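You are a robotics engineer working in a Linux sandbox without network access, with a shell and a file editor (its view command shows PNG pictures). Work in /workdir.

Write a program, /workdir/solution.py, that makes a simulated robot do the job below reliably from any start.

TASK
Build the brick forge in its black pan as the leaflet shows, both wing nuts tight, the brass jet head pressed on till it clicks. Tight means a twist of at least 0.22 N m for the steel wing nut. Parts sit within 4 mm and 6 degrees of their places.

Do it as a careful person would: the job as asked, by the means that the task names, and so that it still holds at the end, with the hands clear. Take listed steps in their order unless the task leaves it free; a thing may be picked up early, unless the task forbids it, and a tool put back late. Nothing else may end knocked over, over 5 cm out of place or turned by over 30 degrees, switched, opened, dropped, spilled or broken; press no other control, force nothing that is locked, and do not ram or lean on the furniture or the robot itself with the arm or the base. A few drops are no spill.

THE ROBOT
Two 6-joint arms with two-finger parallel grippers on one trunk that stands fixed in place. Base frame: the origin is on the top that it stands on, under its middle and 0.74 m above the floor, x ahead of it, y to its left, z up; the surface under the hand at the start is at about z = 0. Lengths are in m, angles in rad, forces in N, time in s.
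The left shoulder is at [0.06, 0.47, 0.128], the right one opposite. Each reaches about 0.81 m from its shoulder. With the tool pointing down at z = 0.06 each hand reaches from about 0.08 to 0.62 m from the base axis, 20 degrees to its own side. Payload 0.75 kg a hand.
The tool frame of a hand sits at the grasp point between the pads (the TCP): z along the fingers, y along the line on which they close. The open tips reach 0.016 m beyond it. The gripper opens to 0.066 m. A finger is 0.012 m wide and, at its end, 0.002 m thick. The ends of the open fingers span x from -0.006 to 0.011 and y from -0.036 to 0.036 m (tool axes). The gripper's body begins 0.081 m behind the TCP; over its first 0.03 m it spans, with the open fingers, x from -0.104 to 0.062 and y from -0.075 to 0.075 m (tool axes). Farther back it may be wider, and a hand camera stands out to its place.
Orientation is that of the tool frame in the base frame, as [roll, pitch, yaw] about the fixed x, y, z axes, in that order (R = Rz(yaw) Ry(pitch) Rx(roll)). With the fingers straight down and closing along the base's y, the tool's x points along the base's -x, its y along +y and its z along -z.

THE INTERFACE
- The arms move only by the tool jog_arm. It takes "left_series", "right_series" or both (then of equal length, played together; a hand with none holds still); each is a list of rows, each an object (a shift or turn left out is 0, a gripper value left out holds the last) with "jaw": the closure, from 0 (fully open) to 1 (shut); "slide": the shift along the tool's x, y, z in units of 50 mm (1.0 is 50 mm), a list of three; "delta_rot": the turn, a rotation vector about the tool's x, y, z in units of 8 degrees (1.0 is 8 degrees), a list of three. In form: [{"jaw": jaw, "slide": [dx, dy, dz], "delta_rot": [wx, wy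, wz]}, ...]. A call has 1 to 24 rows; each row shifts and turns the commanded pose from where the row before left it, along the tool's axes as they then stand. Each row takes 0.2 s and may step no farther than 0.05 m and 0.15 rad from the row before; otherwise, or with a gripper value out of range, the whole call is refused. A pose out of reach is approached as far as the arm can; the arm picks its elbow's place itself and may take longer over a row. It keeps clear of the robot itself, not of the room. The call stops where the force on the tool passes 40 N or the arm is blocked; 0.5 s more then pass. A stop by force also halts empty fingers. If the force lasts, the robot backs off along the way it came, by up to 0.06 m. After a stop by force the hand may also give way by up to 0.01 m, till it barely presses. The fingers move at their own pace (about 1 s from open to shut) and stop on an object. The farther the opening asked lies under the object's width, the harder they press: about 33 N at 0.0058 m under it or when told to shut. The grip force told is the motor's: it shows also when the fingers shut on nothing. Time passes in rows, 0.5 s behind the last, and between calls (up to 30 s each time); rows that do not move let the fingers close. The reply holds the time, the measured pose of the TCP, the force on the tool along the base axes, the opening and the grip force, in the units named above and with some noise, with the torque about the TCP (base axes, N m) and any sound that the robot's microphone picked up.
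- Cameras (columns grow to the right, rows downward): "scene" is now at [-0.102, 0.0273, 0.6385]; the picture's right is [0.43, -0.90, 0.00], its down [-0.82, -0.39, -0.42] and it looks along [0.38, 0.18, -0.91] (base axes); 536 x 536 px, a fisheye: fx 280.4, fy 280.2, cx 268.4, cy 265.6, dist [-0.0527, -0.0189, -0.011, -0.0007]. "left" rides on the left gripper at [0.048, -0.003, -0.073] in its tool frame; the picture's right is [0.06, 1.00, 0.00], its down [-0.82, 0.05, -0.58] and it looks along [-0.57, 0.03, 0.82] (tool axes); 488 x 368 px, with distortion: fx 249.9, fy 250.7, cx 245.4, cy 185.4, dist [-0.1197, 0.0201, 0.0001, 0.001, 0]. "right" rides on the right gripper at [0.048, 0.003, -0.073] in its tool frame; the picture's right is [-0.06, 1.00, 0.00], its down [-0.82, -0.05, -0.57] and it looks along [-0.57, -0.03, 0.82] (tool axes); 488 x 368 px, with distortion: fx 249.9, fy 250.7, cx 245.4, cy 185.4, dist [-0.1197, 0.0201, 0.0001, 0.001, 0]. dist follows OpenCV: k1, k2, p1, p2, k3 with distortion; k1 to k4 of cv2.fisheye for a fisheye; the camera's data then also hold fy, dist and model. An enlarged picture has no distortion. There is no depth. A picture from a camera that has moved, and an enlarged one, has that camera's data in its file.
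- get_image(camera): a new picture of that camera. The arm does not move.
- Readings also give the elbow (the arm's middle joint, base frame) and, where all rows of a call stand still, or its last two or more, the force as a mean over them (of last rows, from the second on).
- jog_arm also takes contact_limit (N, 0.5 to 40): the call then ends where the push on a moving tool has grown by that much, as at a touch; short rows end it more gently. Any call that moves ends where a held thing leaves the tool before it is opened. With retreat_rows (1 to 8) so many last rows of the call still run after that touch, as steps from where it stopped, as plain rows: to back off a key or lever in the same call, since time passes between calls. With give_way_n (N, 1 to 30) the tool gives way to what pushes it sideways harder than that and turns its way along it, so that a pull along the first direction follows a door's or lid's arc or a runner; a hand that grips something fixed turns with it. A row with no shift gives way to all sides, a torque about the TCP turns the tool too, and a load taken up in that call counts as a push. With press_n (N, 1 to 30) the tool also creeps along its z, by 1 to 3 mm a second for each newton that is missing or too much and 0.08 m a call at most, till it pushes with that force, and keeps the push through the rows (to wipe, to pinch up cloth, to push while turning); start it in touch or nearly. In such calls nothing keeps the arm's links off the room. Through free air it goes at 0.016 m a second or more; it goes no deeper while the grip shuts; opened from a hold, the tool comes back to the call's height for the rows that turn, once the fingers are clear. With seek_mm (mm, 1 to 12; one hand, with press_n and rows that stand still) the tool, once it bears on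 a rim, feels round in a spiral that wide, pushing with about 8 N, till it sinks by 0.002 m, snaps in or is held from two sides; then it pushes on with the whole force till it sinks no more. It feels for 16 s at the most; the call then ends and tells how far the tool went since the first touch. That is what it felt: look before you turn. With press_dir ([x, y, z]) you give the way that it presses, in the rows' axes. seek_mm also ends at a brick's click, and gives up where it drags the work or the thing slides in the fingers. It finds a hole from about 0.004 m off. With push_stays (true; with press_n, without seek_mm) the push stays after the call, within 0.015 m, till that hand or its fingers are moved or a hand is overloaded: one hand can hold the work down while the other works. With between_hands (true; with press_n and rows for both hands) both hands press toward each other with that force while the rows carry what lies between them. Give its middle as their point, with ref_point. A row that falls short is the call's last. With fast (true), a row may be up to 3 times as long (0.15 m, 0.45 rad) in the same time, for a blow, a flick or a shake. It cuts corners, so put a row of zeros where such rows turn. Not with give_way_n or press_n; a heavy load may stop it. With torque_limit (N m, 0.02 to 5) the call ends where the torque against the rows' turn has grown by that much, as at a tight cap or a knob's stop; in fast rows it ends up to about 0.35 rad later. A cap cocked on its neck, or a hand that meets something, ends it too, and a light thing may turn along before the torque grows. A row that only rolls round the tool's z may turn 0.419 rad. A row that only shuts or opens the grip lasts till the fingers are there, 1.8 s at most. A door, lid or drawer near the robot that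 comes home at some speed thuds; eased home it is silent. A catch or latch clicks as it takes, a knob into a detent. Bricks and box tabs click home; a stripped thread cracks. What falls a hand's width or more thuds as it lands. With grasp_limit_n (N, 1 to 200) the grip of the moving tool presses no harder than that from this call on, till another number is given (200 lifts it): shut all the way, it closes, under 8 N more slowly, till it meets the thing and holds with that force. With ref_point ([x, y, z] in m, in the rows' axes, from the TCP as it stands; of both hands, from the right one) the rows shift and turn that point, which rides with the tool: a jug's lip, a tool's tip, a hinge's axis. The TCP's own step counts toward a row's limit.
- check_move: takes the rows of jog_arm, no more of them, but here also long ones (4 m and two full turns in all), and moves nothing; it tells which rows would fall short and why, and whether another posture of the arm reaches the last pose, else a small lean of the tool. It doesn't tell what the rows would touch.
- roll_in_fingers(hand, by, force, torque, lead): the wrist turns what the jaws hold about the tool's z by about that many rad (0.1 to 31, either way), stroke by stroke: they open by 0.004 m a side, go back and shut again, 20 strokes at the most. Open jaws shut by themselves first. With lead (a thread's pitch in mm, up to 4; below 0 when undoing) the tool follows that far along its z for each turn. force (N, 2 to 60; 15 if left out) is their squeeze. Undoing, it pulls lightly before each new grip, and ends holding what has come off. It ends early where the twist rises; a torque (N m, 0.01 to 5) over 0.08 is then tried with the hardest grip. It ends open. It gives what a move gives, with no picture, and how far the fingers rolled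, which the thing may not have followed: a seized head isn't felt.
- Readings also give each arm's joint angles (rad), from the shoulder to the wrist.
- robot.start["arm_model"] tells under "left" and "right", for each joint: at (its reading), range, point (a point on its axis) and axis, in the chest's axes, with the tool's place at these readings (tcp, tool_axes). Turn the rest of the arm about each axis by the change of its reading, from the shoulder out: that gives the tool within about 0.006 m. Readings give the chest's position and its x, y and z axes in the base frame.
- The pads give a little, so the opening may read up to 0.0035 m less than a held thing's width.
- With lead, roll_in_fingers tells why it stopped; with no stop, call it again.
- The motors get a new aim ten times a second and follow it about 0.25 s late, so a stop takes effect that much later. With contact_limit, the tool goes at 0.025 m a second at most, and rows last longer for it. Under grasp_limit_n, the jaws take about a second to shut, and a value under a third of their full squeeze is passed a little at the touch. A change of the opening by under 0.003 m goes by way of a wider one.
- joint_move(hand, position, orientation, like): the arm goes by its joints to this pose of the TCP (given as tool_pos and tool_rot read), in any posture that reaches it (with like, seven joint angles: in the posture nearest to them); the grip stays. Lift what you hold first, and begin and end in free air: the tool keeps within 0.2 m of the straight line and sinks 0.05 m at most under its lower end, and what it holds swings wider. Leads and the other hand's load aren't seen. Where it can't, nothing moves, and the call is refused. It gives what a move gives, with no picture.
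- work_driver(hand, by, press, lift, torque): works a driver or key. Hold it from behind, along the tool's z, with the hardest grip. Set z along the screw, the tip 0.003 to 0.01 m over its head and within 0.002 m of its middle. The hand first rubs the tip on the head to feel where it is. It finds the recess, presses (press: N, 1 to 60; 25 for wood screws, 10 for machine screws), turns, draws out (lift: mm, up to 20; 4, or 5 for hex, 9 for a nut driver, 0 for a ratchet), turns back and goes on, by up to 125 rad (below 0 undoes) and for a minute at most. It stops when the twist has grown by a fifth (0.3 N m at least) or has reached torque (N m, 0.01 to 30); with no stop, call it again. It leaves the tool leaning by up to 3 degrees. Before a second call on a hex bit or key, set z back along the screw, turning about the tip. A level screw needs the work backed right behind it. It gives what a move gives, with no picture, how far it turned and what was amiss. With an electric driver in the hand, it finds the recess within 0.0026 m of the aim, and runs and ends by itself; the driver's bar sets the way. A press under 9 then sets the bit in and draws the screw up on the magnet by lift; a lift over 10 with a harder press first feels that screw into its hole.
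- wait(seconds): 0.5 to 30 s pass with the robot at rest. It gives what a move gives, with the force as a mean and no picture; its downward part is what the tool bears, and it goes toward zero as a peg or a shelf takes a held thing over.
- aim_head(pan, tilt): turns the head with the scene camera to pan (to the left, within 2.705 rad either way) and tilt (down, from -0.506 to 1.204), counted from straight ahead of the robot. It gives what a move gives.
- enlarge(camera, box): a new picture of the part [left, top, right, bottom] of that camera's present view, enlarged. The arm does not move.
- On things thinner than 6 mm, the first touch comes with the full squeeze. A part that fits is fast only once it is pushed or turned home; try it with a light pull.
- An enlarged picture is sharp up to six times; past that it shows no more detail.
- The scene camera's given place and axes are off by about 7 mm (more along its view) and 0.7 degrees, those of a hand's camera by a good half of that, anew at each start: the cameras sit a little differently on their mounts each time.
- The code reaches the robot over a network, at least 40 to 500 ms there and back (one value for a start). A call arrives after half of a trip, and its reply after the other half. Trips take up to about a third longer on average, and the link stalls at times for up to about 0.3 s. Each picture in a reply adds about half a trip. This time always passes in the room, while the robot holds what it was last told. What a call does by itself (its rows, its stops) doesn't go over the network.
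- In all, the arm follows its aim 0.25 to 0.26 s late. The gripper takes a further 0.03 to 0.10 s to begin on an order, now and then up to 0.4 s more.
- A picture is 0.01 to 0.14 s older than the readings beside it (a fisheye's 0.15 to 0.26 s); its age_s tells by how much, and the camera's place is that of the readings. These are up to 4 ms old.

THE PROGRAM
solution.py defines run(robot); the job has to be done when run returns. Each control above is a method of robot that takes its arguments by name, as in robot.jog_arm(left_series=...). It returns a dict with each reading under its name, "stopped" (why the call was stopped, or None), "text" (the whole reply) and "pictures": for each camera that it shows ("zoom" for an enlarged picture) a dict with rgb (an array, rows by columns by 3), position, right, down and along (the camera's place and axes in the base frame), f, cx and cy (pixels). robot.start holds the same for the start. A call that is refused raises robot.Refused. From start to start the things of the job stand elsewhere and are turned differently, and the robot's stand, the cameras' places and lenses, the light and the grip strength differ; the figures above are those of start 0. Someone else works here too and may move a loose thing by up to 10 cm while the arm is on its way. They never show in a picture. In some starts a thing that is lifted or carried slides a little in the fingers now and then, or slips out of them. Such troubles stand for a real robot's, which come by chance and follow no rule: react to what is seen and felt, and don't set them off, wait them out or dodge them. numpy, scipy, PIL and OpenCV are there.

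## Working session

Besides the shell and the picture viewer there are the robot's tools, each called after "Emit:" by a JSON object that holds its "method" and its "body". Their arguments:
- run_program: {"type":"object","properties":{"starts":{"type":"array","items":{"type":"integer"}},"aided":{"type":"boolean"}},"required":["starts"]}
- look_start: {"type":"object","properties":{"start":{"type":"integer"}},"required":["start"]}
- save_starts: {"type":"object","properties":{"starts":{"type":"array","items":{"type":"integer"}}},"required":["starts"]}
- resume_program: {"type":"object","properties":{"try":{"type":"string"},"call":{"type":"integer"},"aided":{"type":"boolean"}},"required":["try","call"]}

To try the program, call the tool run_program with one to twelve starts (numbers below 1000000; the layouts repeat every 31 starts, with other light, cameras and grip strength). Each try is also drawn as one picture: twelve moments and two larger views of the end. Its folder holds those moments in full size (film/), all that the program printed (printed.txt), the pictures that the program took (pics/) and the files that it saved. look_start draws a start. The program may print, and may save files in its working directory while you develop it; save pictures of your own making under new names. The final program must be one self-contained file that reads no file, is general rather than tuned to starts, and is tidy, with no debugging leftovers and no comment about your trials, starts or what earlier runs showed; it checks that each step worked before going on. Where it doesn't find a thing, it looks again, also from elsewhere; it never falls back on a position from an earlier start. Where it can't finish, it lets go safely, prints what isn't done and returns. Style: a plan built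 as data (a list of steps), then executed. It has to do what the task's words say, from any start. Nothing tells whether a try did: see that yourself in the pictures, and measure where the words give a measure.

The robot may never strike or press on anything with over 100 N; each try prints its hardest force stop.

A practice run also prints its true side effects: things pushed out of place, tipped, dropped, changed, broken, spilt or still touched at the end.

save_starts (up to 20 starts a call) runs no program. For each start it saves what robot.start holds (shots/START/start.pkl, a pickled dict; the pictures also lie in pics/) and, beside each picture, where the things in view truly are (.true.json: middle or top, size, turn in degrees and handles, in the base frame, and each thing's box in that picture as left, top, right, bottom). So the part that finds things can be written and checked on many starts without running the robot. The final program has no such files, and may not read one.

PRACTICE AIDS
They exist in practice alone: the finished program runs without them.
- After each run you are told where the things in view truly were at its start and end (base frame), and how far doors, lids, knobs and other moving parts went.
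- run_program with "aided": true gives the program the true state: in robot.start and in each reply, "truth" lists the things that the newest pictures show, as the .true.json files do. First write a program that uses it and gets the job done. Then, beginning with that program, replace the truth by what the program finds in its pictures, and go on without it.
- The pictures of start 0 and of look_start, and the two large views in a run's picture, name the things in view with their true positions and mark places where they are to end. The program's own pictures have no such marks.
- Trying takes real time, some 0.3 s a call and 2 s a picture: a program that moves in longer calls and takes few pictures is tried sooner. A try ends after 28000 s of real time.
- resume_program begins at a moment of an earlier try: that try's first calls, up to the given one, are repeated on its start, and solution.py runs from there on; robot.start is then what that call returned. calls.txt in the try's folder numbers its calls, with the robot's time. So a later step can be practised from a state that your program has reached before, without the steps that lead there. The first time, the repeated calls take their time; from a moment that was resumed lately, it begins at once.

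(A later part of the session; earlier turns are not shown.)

```bash
cd /workdir; ls; wc -l src/*.py; cat solution.py; cat dev/harness.py 2>/dev/null || cat harness.py
```

```text
dev
pics
runs
shots
solution.py
src
start0
  100 src/p0_head.py
  178 src/p1_shapes.py
  156 src/p2_see.py
  146 src/p3_arm.py
  171 src/p4_world.py
  130 src/p5_route.py
   86 src/p6_find.py
  526 src/p7_job.py
  283 src/p8_steps.py
 1776 total
import sys; sys.path.insert(0,'/workdir/dev')
from harness import *
run=full(('021',6))
"""wraps the robot for logging; saves overlays and job states"""
import sys; sys.path.insert(0,'/workdir/dev')
from dv import *
import builtins, traceback
class Log:
    f=None; n=0; t=0; recs=[]
def log(*a):
    if Log.f is None: Log.f=open('log.txt','w')
    builtins.print('[%d %.0f]'%(Log.n,Log.t),*a,file=Log.f,flush=True)
sol.print=log
class Wrap:
    def __init__(s,robot): s._r=robot; s.start=robot.start; s.Refused=robot.Refused; s.truth=robot.start.get('truth')
    def __getattr__(s,name):
        f=getattr(s._r,name)
        def g(**k):
            r=f(**k); Log.n+=1; Log.t=r.get('time_s',Log.t)
            if r.get('truth'): s.truth=r['truth']
            if r.get('stopped'): log('STOPPED',r['stopped'])
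            Log.recs.append((Log.n,name,k,{a:b for a,b in r.items() if a!='pictures'}))
            for ln in r['text'].split('\n'):
                if any(w in ln.lower() for w in ('sound','heard','click','thud','crack','short')): log('TEXT',ln[:200])
            return r
        return g
MM=np.r_[[1e3]*3,[1/DEG]*3]
def patch(save=True):
    study=Job.study
    def study2(s,view,names,*a,**k):
        w=s.world
        if save: snapshot(s,view,names)
        fits=study(s,view,names,*a,**k)
        log('look',view.camera,*['| %s %.2f/%d %s'%(n,f.share,f.count,(f.motion*MM).round(1).tolist() if f.share>.3 and np.abs(f.motion*MM).max()>1 else '') for n,f in fits.items()])
        if save: cv2.imwrite('v%04d.jpg'%Log.n,overlay(w,view,names,hands=False)[...,::-1])
        return fits
    Job.study=study2
    follow=Arm.follow; Log.moves=[]
    def follow2(s,qs,free=True,**k):
        q0=s.q.copy(); r=follow(s,qs,free,**k)
        Log.moves.append(dict(n=Log.n,side=s.side,q0=q0,aim=np.array(qs)[-1],q=s.q.copy(),cmd=s.command.copy(),way=s.way.copy(),load=s.load,free=free,stop=r,bias=s.bias.copy(),rows=len(qs)))
        e=untwist(inv(pose(p=forward(s.side,s.q)[-1][:3,3]))@forward(s.side,qs[-1])[-1]@inv(pose(forward(s.side,s.q)[-1][:3,:3])))*MM
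        log('  mv',s.side,len(qs),'err',e.round(1).tolist(),'F',s.force.tolist(),'' if free else 'contact'); return r
    Arm.follow=follow2
def snapshot(job,view,names):
    r=job.robot; attach(job,None); rgb=view.rgb; lens=job.lens; job.lens={k:v for k,v in lens.items() if k!='rgb'}
    view.rgb=cv2.imencode('.jpg',rgb,[cv2.IMWRITE_JPEG_QUALITY,98,cv2.IMWRITE_JPEG_SAMPLING_FACTOR,cv2.IMWRITE_JPEG_SAMPLING_FACTOR_444])[1]
    pickle.dump((job,view,names),open('s%04d.pkl'%Log.n,'wb')); view.rgb=rgb; attach(job,r)
def snap(run,n):
    job,view,names=pickle.load(open(glob.glob('/workdir/runs/%s*'%run)[0]+'/s%04d.pkl'%n,'rb')); view.rgb=cv2.imdecode(view.rgb,1); view.T=job.world.at(view.camera); return job,view,names
def checkpoint(job,tag):
    r=job.robot; attach(job,None)
    pickle.dump((job,Log.n),open('state_%s.pkl'%tag,'wb')); attach(job,r); log('CHECKPOINT',tag)
def attach(job,r):
    job.robot=job.world.robot=r
    for a in job.arms.values(): a.robot=r; a.reply={k:v for k,v in a.reply.items() if k!='pictures'}
def restore(path,r):
    job,Log.n=pickle.load(open(path,'rb')); attach(job,r); return job
def guarded(f):
    def run(robot):
        t=time.process_time(); t0=time.strftime('%H:%M:%S')
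        try: f(Wrap(robot))
        except Exception: log(traceback.format_exc()); builtins.print(traceback.format_exc()[-600:])
        pickle.dump((Log.recs,getattr(Log,'moves',None)),open('recs.pkl','wb')); builtins.print('cpu %.0f sim %.0f calls %d wall %s-%s'%(time.process_time()-t,Log.t,Log.n,t0,time.strftime('%H:%M:%S')))
    return run
def aided_start(robot):
    job=Job(robot); w=job.world
    put_truth(w,robot.start['truth'])
    return job

def full(resume=None,stop=None):
    """the whole program with a log; resume=(run,tag) goes on from a checkpoint"""
    patch(); carry=sol.carry_out
    def carry2(job,step):
        if stop is not None and len(job.done)>=stop: raise SystemError('stop')
        log('STEP',step.title)
        try: carry(job,step)
        except Trouble as e:
            if 'tighten' not in step.title: raise
            sol.print('FAILED',e); job.done.append(None); job.recover()
        checkpoint(job,len(job.done))
        t=job.done[-1]
        if t: o=job.offset(t); log('OFFSET',t.name,(o[0]*1e3).round(1).tolist(),(o[1]/DEG).round(1).tolist(),job.turned)
    sol.carry_out=carry2
    pick=Job.pick
    def pick2(s,t):
        log('PICK',t.name,t.side,'cost %.1f lean %.0f open %.3f'%(t.cost,np.arcsin(t.tool[2,0])/DEG,t.opening),'at',s.world.at(t.name)[:3,3].round(3).tolist(),'%.0f'%(heading(s.world.at(t.name))/DEG)); return pick(s,t)
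    Job.pick=pick2
    def pr(*a): log('PRINT',*a); builtins.print('[%d]'%Log.n,*a)
    sol.print=pr
    def go(robot):
        if not resume: return sol.run(robot)
        job=restore(glob.glob('/workdir/runs/%s*'%resume[0])[0]+'/state_%s.pkl'%resume[1],robot)
        for a in job.arms.values(): a.read(robot.start)
        job.frames={s:(0,0,488,368) for s in job.arms}
        for step in sol.PLAN[len(job.done):]: sol.carry_out(job,step)
        for side in job.arms: job.park(side)
    return guarded(go)
```

```bash
cd /workdir; cat src/p0_head.py src/p1_shapes.py src/p2_see.py
```

```text
"""Builds the brick forge in its pan, in the order of the leaflet.

One Kalman filter keeps the poses of all parts together with the errors of the
arms and cameras.  It is fed by fitting edge models of the parts to enlarged
pictures.  The job is the list PLAN; each step is checked before the next one.
Lengths are in m and angles in rad unless a name says otherwise.
"""
import itertools
from collections import namedtuple

import cv2
import numpy as np
from scipy.spatial import ConvexHull
from scipy.spatial.transform import Rotation

cv2.setNumThreads(1)
DEG = np.pi / 180
X, Y, Z = np.eye(3)


class Trouble(Exception):
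    """An attempt did not work; it may be made again."""


# ---------------------------------------------------------------- rigid motions

def rot(vector):
    return Rotation.from_rotvec(np.asarray(vector, float)).as_matrix()


def rotvec(R):
    return Rotation.from_matrix(R).as_rotvec()


def pose(R=np.eye(3), p=(0, 0, 0)):
    """Homogeneous transform; stacks of rotations or points give a stack."""
    R, p = np.asarray(R, float), np.asarray(p, float)
    T = np.zeros(np.broadcast_shapes(R.shape[:-2], p.shape[:-1]) + (4, 4))
    T[..., :3, :3], T[..., :3, 3], T[..., 3, 3] = R, p, 1
    return T


def shift(x=0.0, y=0.0, z=0.0):
    return pose(p=(x, y, z))


def turn(axis, angle):
    return pose(rot(np.multiply.outer(angle, axis)))


def planar(x, y, yaw, z=0.0):
    return pose(rot(yaw * Z), (x, y, z))


def inv(T):
    Rt = np.swapaxes(T[..., :3, :3], -1, -2)
    return pose(Rt, -(Rt @ T[..., :3, 3:])[..., 0])


def apply(T, points):
    return np.asarray(points) @ np.swapaxes(T[..., :3, :3], -1, -2) + (T[:3, 3] if T.ndim == 2 else T[:, None, :3, 3])


def twist(x):
    return pose(rot(x[3:]), x[:3])


def untwist(T):
    return np.r_[T[:3, 3], rotvec(T[:3, :3])]


def adjoint(T):
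    """Carries a small motion (shift, turn) from the frame T to its parent frame."""
    R, A = T[:3, :3], np.zeros((6, 6))
    A[:3, :3] = A[3:, 3:] = R
    A[:3, 3:] = np.cross(T[:3, 3], R.T).T
    return A


def unit(v):
    return v / (np.linalg.norm(v, axis=-1, keepdims=True) + 1e-12)


def wrap(angle, period=2 * np.pi):
    return (angle + period / 2) % period - period / 2


def heading(T):
    return np.arctan2(T[1, 0], T[0, 0])


def tilt(T):
    return np.arccos(np.clip(T[2, 2], -1, 1))


def spread(shift_mm, turn_deg):
    """Covariance of a small motion from standard deviations (one for all axes, or three)."""
    return np.diag(np.r_[np.ones(3) * shift_mm * 1e-3, np.ones(3) * turn_deg * DEG] ** 2)


# ---------------------------------------------------------------- shapes

COLOURS = dict(wood=(190, 135, 80), orange=(228, 140, 62), white=(215, 200, 172), black=(62, 54, 50),
               steel=(160, 158, 160), brass=(190, 135, 25), iron=(74, 60, 52), hole=(30, 24, 20),
               plank=(165, 120, 80), finger=(32, 28, 25), paper=(170, 165, 160), room=(110, 100, 88))


def features(rgb):
    """Brightness and two colour ratios on a log scale, so that steps do not depend on exposure."""
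    log = np.log(np.asarray(rgb, np.float32) + 12)
    r, g, b = log[..., 0], log[..., 1], log[..., 2]
    return np.stack([(r + g + b) / 3, 1.5 * (r - b), 2.0 * (r - g)], -1)


class Solid:
    """A convex piece.  Without a colour it only hides things; weight is the trust in its edges."""

    def __init__(self, points, colour=None, weight=1.0, rounding=0.0, radius=None):
        points = np.asarray(points, float)
        hull = ConvexHull(points)
        faces = hull.equations
        self.paint, self.colour = colour, features(COLOURS[colour]) if colour else np.full(3, np.nan)
        self.weight, self.rounding, self.radius = weight if colour else 0.0, rounding, radius
        self.matt = colour != 'brass'       # highlights hide the creases of a shiny piece
        self.planes = faces[np.unique(np.round(faces, 5) + 0.0, axis=0, return_index=True)[1]]
        self.triangles = points[hull.simplices]
        i, k = np.nonzero(hull.neighbors > np.arange(len(faces))[:, None])
        n1, n2 = faces[i, :3], faces[hull.neighbors[i, k], :3]
        edges = np.stack([self.triangles[i, (k + 1) % 3], self.triangles[i, (k + 2) % 3], n1, n2])
        self.edges = edges[:, (n1 * n2).sum(1) < 0.9999]
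        self.middle, self.half = (points.max(0) + points.min(0)) / 2, np.ptp(points, axis=0) / 2
        self.reach = np.linalg.norm(points - self.middle, axis=1).max()

    def hit(self, origin, rays):
        """Indices of the rays that meet the solid, their lengths and the normals met."""
        c = self.middle - origin
        k = np.flatnonzero(c @ c - (rays @ c) ** 2 < self.reach ** 2)
        slope = rays[k] @ self.planes[:, :3].T
        t = -(self.planes[:, :3] @ origin + self.planes[:, 3]) / np.where(slope == 0, 1e-12, slope)
        entries = np.where(slope < 0, t, -np.inf)
        near = entries.max(1)
        ok = (near > 0) & (near < np.where(slope >= 0, t, np.inf).min(1))
        return k[ok], near[ok], self.planes[entries[ok].argmax(1), :3]

    def gap(self, points):
        """Distance of points (one a column) from the solid, never overstated; below zero inside it."""
        d = np.abs(points - self.middle[:, None])
        d = np.array([np.hypot(d[0], d[1]) - self.radius, d[2] - self.half[2]]) if self.radius else d - self.half[:, None]
        outline = np.linalg.norm(np.maximum(d, 0), axis=0) + np.minimum(d.max(0), 0)
        return outline if self.radius else np.maximum(outline, (self.planes[:, :3] @ points + self.planes[:, 3:]).max(0))

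    def skin(self, step):
        points = []
        for a, b, c in self.triangles:
            n = int(np.linalg.norm([a - b, b - c, c - a], axis=1).max() / step * 1.5) + 1
            u, v = np.nonzero(np.add.outer(np.arange(n + 1), np.arange(n + 1)) <= n)
            points.append(a + np.outer(u / n, b - a) + np.outer(v / n, c - a))
        points = np.vstack([self.edges[0], self.edges[1]] + points)
        return points[np.unique(np.round(points / step), axis=0, return_index=True)[1]]


def box(xs, ys, zs, *look, **options):
    return Solid(list(itertools.product(xs, ys, zs)), *look, **options)


def lathe(profile, colour=None, weight=1.0, at=(0, 0), sides=24, phase=0.0):
    angles = phase + np.arange(sides) * 2 * np.pi / sides
    points = [(at[0] + r * np.cos(a), at[1] + r * np.sin(a), z) for r, z in profile for a in angles]
    return Solid(points, colour, weight, radius=max(r for r, _ in profile))


def cylinder(r, z0, z1, *look, **options):
    return lathe([(r, z0), (r, z1)], *look, **options)


def slices(*levels):
    return [(x, y, z) for z, xs, ys in levels for x in xs for y in ys]


def brick(sx, sy, sz, colour):
    levels = ((0.0015, 0), (0.0003, 0.004), (0.0003, sz))
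    corners = [(a * (sx / 2 - inset), b * (sy / 2 - inset), z) for inset, z in levels for a in (-1, 1) for b in (-1, 1)]
    return [Solid(corners, colour, rounding=0.0017)]


FLOOR_Z = 0.028     # top of the pan's plate
ROOF_Z = 0.113      # top of the walls
STRAP_Z = 0.0255    # top of the roof's strap over the roof's underside
COLLAR_Z = 0.061
ROD_Y, ROD_Z = 0.089, 0.1515
PITCH = 0.00125
FLANGE_Z, TUBE_Z = 0.052, 0.115
HUB_R, HUB_Z = 0.0093, 0.0132


def pan_shape():
    """The pan; its origin is on the table between the rods and its x points to the back."""
    def rim(xs, ys, top):
        return box(xs, ys, (FLOOR_Z, top), 'black', 0.3)

    solids = [box((-0.1346, 0.097), (-0.104, 0.104), (FLOOR_Z - 0.003, FLOOR_Z), 'black'),
              rim((0.093, 0.096), (-0.0674, 0.0674), 0.0432), rim((-0.0955, -0.0925), (-0.0674, 0.0674), 0.0355),
              rim((-0.132, -0.129), (-0.0395, 0.0395), 0.038)]
    for s in (-1, 1):
        solids += [lathe([(0.004, FLOOR_Z), (0.004, ROD_Z - 0.001), (0.003, ROD_Z)], 'steel', at=(0, s * ROD_Y), sides=16),
                   cylinder(0.0068, FLOOR_Z, FLOOR_Z + 0.006, 'steel', 0.4, at=(0, s * ROD_Y), sides=6, phase=np.pi / 2),
                   rim((-0.0955, 0.096), (s * 0.0644, s * 0.0674), 0.0432),
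                   rim((-0.0925, 0.0588), (s * 0.0275, s * 0.0305), 0.0315),
                   rim((-0.132, -0.0955), (s * 0.0365, s * 0.0395), 0.038)]
        for x in (-0.1113, 0.0737):
            solids += [box((x - 0.0123, x + 0.0123), (s * 0.08, s * 0.1282), (0, 0.0028), 'black'),
                       cylinder(0.0068, 0.0028, 0.0088, 'steel', 0.4, at=(x, s * 0.1163), sides=6)]
    return solids


def nut_shape():
    wing = [(0.008, 0.0035), (0.0213, 0.0085), (0.0236, 0.0225), (0.0215, 0.025), (0.0145, 0.025), (0.008, HUB_Z)]
    return [cylinder(HUB_R, 0, HUB_Z, 'steel'), cylinder(0.0053, HUB_Z, HUB_Z + 1e-4, 'hole')] + [
        Solid([(s * x, y, z) for x, z in wing for y in (-0.00225, 0.00225)], 'steel') for s in (-1, 1)]


SHAPES = dict(
    pan=pan_shape(),
    tile=brick(0.15, 0.052, 0.025, 'orange'),
    back=brick(0.126, 0.032, 0.085, 'white'),
    wall=brick(0.15, 0.032, 0.085, 'white'),
    door=brick(0.07, 0.032, 0.055, 'orange'),
    roof=[box((-0.0915, 0.0915), (-0.0627, 0.0627), (0, 0.025), 'white', rounding=0.0005),
          box((-0.0163, 0.0163), (-0.1035, 0.1035), (0.0225, STRAP_Z), 'iron'),
          cylinder(0.0142, STRAP_Z, COLLAR_Z, 'iron')],
    nut=nut_shape(),
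    tube=[lathe([(0.0095, 0), (0.0104, 0.002), (0.0104, TUBE_Z - 0.0032), (0.009, TUBE_Z)], 'iron'),
          cylinder(0.0145, FLANGE_Z, 0.0585, 'iron')],
    jet=[lathe([(0.0144, 0), (0.015, 0.0006), (0.0148, 0.033), (0.013, 0.0368), (0.0048, 0.0388)], 'brass'),
         lathe([(0.0048, 0.038), (0.0048, 0.0435), (0.0034, 0.0448)], 'brass'), cylinder(0.0034, 0.044, 0.054, 'brass')],
    leaflet=[Solid(slices((0, (-0.095, -0.093), (-0.21, 0.21)), (0.265, (0.056, 0.058), (-0.21, 0.21))), 'paper'),
             box((-0.093, 0.0965), (-0.21, 0.21), (0, 0.002), 'paper')])

SHOULDERS = dict(left=np.array([0.06, 0.47, 0.128]), right=np.array([0.06, -0.47, 0.128]))
OTHER = dict(left='right', right='left')
# The bench, its holder for the tube and the wall behind it, in the frame of the pan, which is bolted to the bench.
TABLE = [box((-0.46, 0.34), (-0.6, 0.6), (-0.03, 0), 'wood', 0)]
HOLDER = [box((-0.176, -0.129), (-0.441, -0.271), (0, 0.006), 'plank'), box((-0.176, -0.129), (-0.441, -0.392), (0.006, 0.04), 'iron')]
SHED = [box((0.36, 0.4), (-0.7, 0.7), (0, 1))]
TRUNK = [cylinder(0.06, 0, 0.03, sides=8), Solid(slices((0, (-0.03, 0.035), (-0.03, 0.03)), (0.4, (-0.14, -0.08), (-0.03, 0.03))))]
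TRUNK += [cylinder(r, 0, top, at=p[:2], sides=8) for p in SHOULDERS.values() for r, top in ((0.115, 0.025), (0.075, 0.16))]
TRUNK += [box((x - 0.21, x), (y - 0.06, y + 0.06), (0, 0.085)) for x, y, _ in SHOULDERS.values()]


def finger_shape(s):
    """One finger in the tool's axes, with its pad at y = 0."""
    tip = (0.016, (-0.003, 0.009), (0, s * 0.001))
    middle = (-0.032, (-0.025, 0.020), (s * 0.004, s * 0.025))
    root = (-0.055, (-0.032, 0.028), (s * 0.008, s * 0.028))
    carriage = (-0.075, (-0.03, 0.026), (s * 0.008, s * 0.04))
    return [Solid(slices(tip, middle), 'finger'), Solid(slices(middle, root)), Solid(slices(root, carriage))]


FINGERS = {s: finger_shape(s) for s in (-1, 1)}
PALM = [box((-0.026, 0.018), (-0.076, 0.076), (-0.102, -0.071)), box((-0.042, 0.022), (-0.032, 0.032), (-0.22, -0.1)),
        box((-0.12, -0.035), (-0.03, 0.03), (-0.15, -0.095))]
LENS = [box((0.018, 0.061), (-0.014, 0.014), (-0.09, -0.066))]
LINK = [box((-0.035, 0.035), (-0.045, 0.045), (-0.02, 0.32))]


def skin(solids, step):
    return np.vstack([solid.skin(step) for solid in solids])


FINGER_SKINS = {s: skin(FINGERS[s], 0.007) for s in FINGERS}
PALM_SKIN = skin(PALM + LENS, 0.016)
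SKINS = {kind: skin(solids, 0.01) for kind, solids in SHAPES.items() if kind not in ('pan', 'leaflet')}


def finger_points(opening):
    return np.vstack([points + s * opening / 2 * Y for s, points in FINGER_SKINS.items()])


# ---------------------------------------------------------------- fitting shapes to pictures

Edges = namedtuple('Edges', 'points pixels normals steps weights')
Fit = namedtuple('Fit', 'motion information pull share count')
SHADOW = 0.13       # this near a hand's camera, the hand's shadow makes a top face no brighter than the others


class View:
    """An enlarged (pinhole) picture.  T is the camera's pose as now believed."""

    def __init__(self, camera, picture):
        self.camera, self.rgb = camera, np.asarray(picture['rgb'])
        self.f, self.centre = picture['f'], np.array([picture['cx'], picture['cy']])
        axes = np.array([picture['right'], picture['down'], picture['along']]).T
        self.T = self.told = pose(Rotation.from_matrix(axes).as_matrix(), picture['position'])
        self.size = np.array(self.rgb.shape[1::-1])

    def project(self, points):
        Q = apply(inv(self.T), points)
        return Q[..., :2] / np.maximum(Q[..., 2:], 1e-3) * self.f + self.centre

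    def inside(self, pixels, margin=6):
        return ((pixels > margin) & (pixels < self.size - 1 - margin)).all(-1)

    def rays(self, pixels):
        return unit(np.c_[(pixels - self.centre) / self.f, np.ones(len(pixels))] @ self.T[:3, :3].T)

    def cast(self, pixels, scene):
        """Depth, solid (its id) and expected colour features at these pixels."""
        rays, eye = self.rays(pixels), self.T[:3, 3]
        depth, owner = np.full(len(rays), np.inf), np.zeros(len(rays), np.int64)
        colour = np.tile(features(COLOURS['room']), (len(rays), 1))
        for T, solids in scene:
            origin, local = (eye - T[:3, 3]) @ T[:3, :3], rays @ T[:3, :3]
            for solid in solids:
                k, t, normals = solid.hit(origin, local)
                nearer = t < depth[k]
                k = k[nearer]
                depth[k], owner[k] = t[nearer], id(solid)
                light = np.where(depth[k] > SHADOW, np.maximum(normals[nearer] @ T[2, :3], 0), 0.9)
                colour[k] = solid.colour + np.outer(light - 1, (0.45, 0, 0))
        return depth, owner, colour

    def edges(self, T, solids, scene, count=220):
        """Points on the visible edges of a shape at T, with the colour step expected across each."""
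        eye, rows = apply(inv(T), self.T[:3, 3]), []
        for solid in (solid for solid in solids if solid.weight):
            a, b, n1, n2 = solid.edges
            front1, front2, bend = ((eye - a) * n1).sum(1) > 0, ((eye - a) * n2).sum(1) > 0, (n1 * n2).sum(1)
            outward = unit(np.cross(b - a, eye - a))
            outward *= np.sign(((n1 + n2) * outward).sum(1))[:, None]
            corner = (n1 + n2) / (1 + bend[:, None])
            inset = solid.rounding * (np.where((front1 ^ front2)[:, None], outward, unit(corner)) - corner)
            shown = (front1 ^ front2) | (front1 & front2 & (bend < 0.8) & solid.matt)
            rows.append((a[shown], b[shown], inset[shown], np.full(shown.sum(), solid.weight), np.full(shown.sum(), id(solid))))
        a, b, inset, weights, owners = map(np.concatenate, zip(*rows))
        lengths = np.linalg.norm(self.project(apply(T, a)) - self.project(apply(T, b)), axis=1).clip(1e-6, 900)
        ends = np.cumsum(lengths)
        marks = np.arange(1.0, ends[-1], np.clip(ends[-1] / count, 2.5, 9))
        k = np.searchsorted(ends, marks)
        points = b[k] + ((ends[k] - marks) / lengths[k])[:, None] * (a - b)[k]
        world = apply(T, points)
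        pixels = self.project(world)
        keep = self.inside(pixels) & ((world - self.T[:3, 3]) @ self.T[:3, 2] > 0.02)
        k, points, world, pixels = k[keep], points[keep], world[keep], pixels[keep]
        normals = unit(self.project(apply(T, points + 1e-4 * unit(b - a)[k])) - pixels)[:, ::-1] * (1, -1)
        probes = np.vstack([pixels, pixels - 2 * normals, pixels + 2 * normals])
        depth, owner, colour = (np.split(found, 3) for found in self.cast(probes, [(T, solids)] + scene))
        steps = colour[2] - colour[1]
        keep = ((depth[0] > np.linalg.norm(world - self.T[:3, 3], axis=1) - 5e-4) & np.isfinite(steps[:, 0])
                & ((owner[1] == owners[k]) | (owner[2] == owners[k])))
        weights = weights[k] * np.where(world[:, 2] < 0.001, 0.3, 1)
        points = (points + inset[k])[keep]
        return Edges(points, self.project(apply(T, points)), normals[keep], steps[keep], weights[keep])

    def jacobian(self, T, points, directions):
        """Pixels that points move along directions for a small motion of their body, in its own axes."""
        C = inv(self.T) @ T
        Q = apply(C, points)
        g = (np.c_[directions, -(directions * Q[:, :2]).sum(1) / Q[:, 2]] * (self.f / Q[:, 2:])) @ C[:3, :3]
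        return np.c_[g, np.cross(points, g)]

    def match(self, edges, reach):
        """Offset along its normal and quality (0 to 1) of the picture's edge nearest to each model edge."""
        offsets = np.arange(-reach - 2, reach + 2.01, 0.5)
        line = edges.pixels[:, None] + offsets[:, None] * edges.normals[:, None]
        along = (edges.normals[:, ::-1] * (-1, 1))[:, None]
        image = self.rgb.astype(np.float32)
        profile = np.mean([cv2.remap(image, (line + k * along).astype(np.float32), None, cv2.INTER_LINEAR,
                                     borderMode=cv2.BORDER_REPLICATE) for k in (-1.5, 0, 1.5)], 0)
        F, offsets, rows = features(profile), offsets[4:-4], np.arange(len(line))
        jumps = F[:, 8:] - F[:, :-8]
        signed = np.linalg.norm(edges.steps, axis=1) > 0.1
        score = np.where(signed[:, None], np.einsum('nkc,nc->nk', jumps, unit(edges.steps)), np.linalg.norm(jumps, axis=2))
        best = np.argmax(score * np.exp(-(offsets / reach) ** 2), 1)
        light = (profile / 255) ** 2
        slope = np.einsum('nkc,nc->nk', light[:, 6:-2] - light[:, 2:-6], unit(light[rows, best + 8] - light[rows, best]))
        near = np.abs(np.arange(len(offsets)) - best[:, None]) <= 4
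        peak = np.argmax(np.where(near, slope, -np.inf), 1).clip(1, len(offsets) - 2)
        y0, y1, y2 = (slope[rows, peak + k] for k in (-1, 0, 1))
        sharp = (y1 >= y0) & (y1 >= y2)
        fine = np.where(sharp, 0.25 * (y0 - y2) / np.minimum(y0 - 2 * y1 + y2, -1e-9), 0)
        return offsets[peak] + fine, sharp * np.clip((score[rows, best] - 0.04) / 0.2, 0, 1) * np.where(signed, 1, 0.3)

    def search(self, T, edges, prior):
        """The motion within the prior that lays the edges best on the picture, by a shrinking random search."""
        use = np.linalg.norm(edges.steps, axis=1) > 0.25
        points, pixels, normals, steps, weights = (field[use] for field in edges)
        if len(points) < 12:
            return np.zeros(6)
        root = np.linalg.cholesky(prior + 1e-14 * np.eye(6))
        J = np.stack([self.jacobian(T, points, np.tile(d, (len(points), 1))) @ root for d in np.eye(2)])
        blur = np.clip(np.sqrt(np.percentile((J ** 2).sum((0, 2)), 80)) / 4, 1.5, 8)
        expected = (steps / np.maximum((steps ** 2).sum(1, keepdims=True), 0.1)).astype(np.float32)
        random, mean, scale, F = np.random.default_rng(0), np.zeros(6), np.eye(6), features(self.rgb)
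        for trials in (1200, 800, 400, 400, 300, 300, 200, 200):
            smooth = cv2.GaussianBlur(F, (0, 0), blur) * np.float32(0.31 * np.hypot(blur, 1))
            z = np.vstack([mean, mean + random.standard_normal((trials, 6)) @ scale.T])
            where = (pixels + np.einsum('dnk,tk->tnd', J, z)).astype(np.float32)
            seen = sum(normals[:, d] * np.einsum('tnc,nc->tn', cv2.remap(cv2.Sobel(smooth, -1, 1 - d, d), where, None,
                                                                         cv2.INTER_LINEAR), expected) for d in (0, 1))
            score = np.clip(seen, -0.2, 1) @ weights / weights.sum() - 0.004 * (z ** 2).sum(1)
            elite = z[np.argsort(-score)[:24]]
            mean = elite[:8].mean(0)
            scale = np.linalg.cholesky((elite - mean).T @ (elite - mean) / 20 + 0.1 * scale @ scale.T + 1e-6 * np.eye(6))
            blur = max(1.5, 0.75 * blur)
        return root @ mean

    def fit(self, T, solids, scene, prior):
        """Fits a shape expected at T, give or take the prior.  None where too little of it shows."""
        edges = self.edges(T, solids, scene)
        if len(edges.points) < 14:
            return None
        J = self.jacobian(T, edges.points, edges.normals)
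        doubt = np.sqrt(np.percentile(((J @ prior) * J).sum(1), 80))
        motion = self.search(T, edges, prior) if doubt > 2.5 else np.zeros(6)
        for reach, again in ((6, doubt > 2.5), (4, False), (3, True), (2.5, False)):
            here = T @ twist(motion)
            if again:
                edges = self.edges(here, solids, scene)
                if len(edges.points) < 14:
                    return None
            edges = edges._replace(pixels=self.project(apply(here, edges.points)))
            offsets, quality = self.match(edges, reach)
            J = self.jacobian(here, edges.points, edges.normals)
            residual, target = offsets, offsets + J @ motion
            for _ in range(3):
                w = edges.weights * quality / (1 + (3.5 * residual / reach) ** 2) / 1.2 ** 2
                information, pull = J.T @ (w[:, None] * J), J.T @ (w * target)
                motion = prior @ np.linalg.solve(np.eye(6) + information @ prior, pull)
                residual = target - J @ motion
        telling = edges.weights * np.clip(np.linalg.norm(edges.steps, axis=1) / 0.6, 0.05, 1)
        share = telling @ (quality / (1 + (residual / 1.5) ** 4)) / telling.sum()
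        return Fit(motion, information, pull, share, telling.sum())
```

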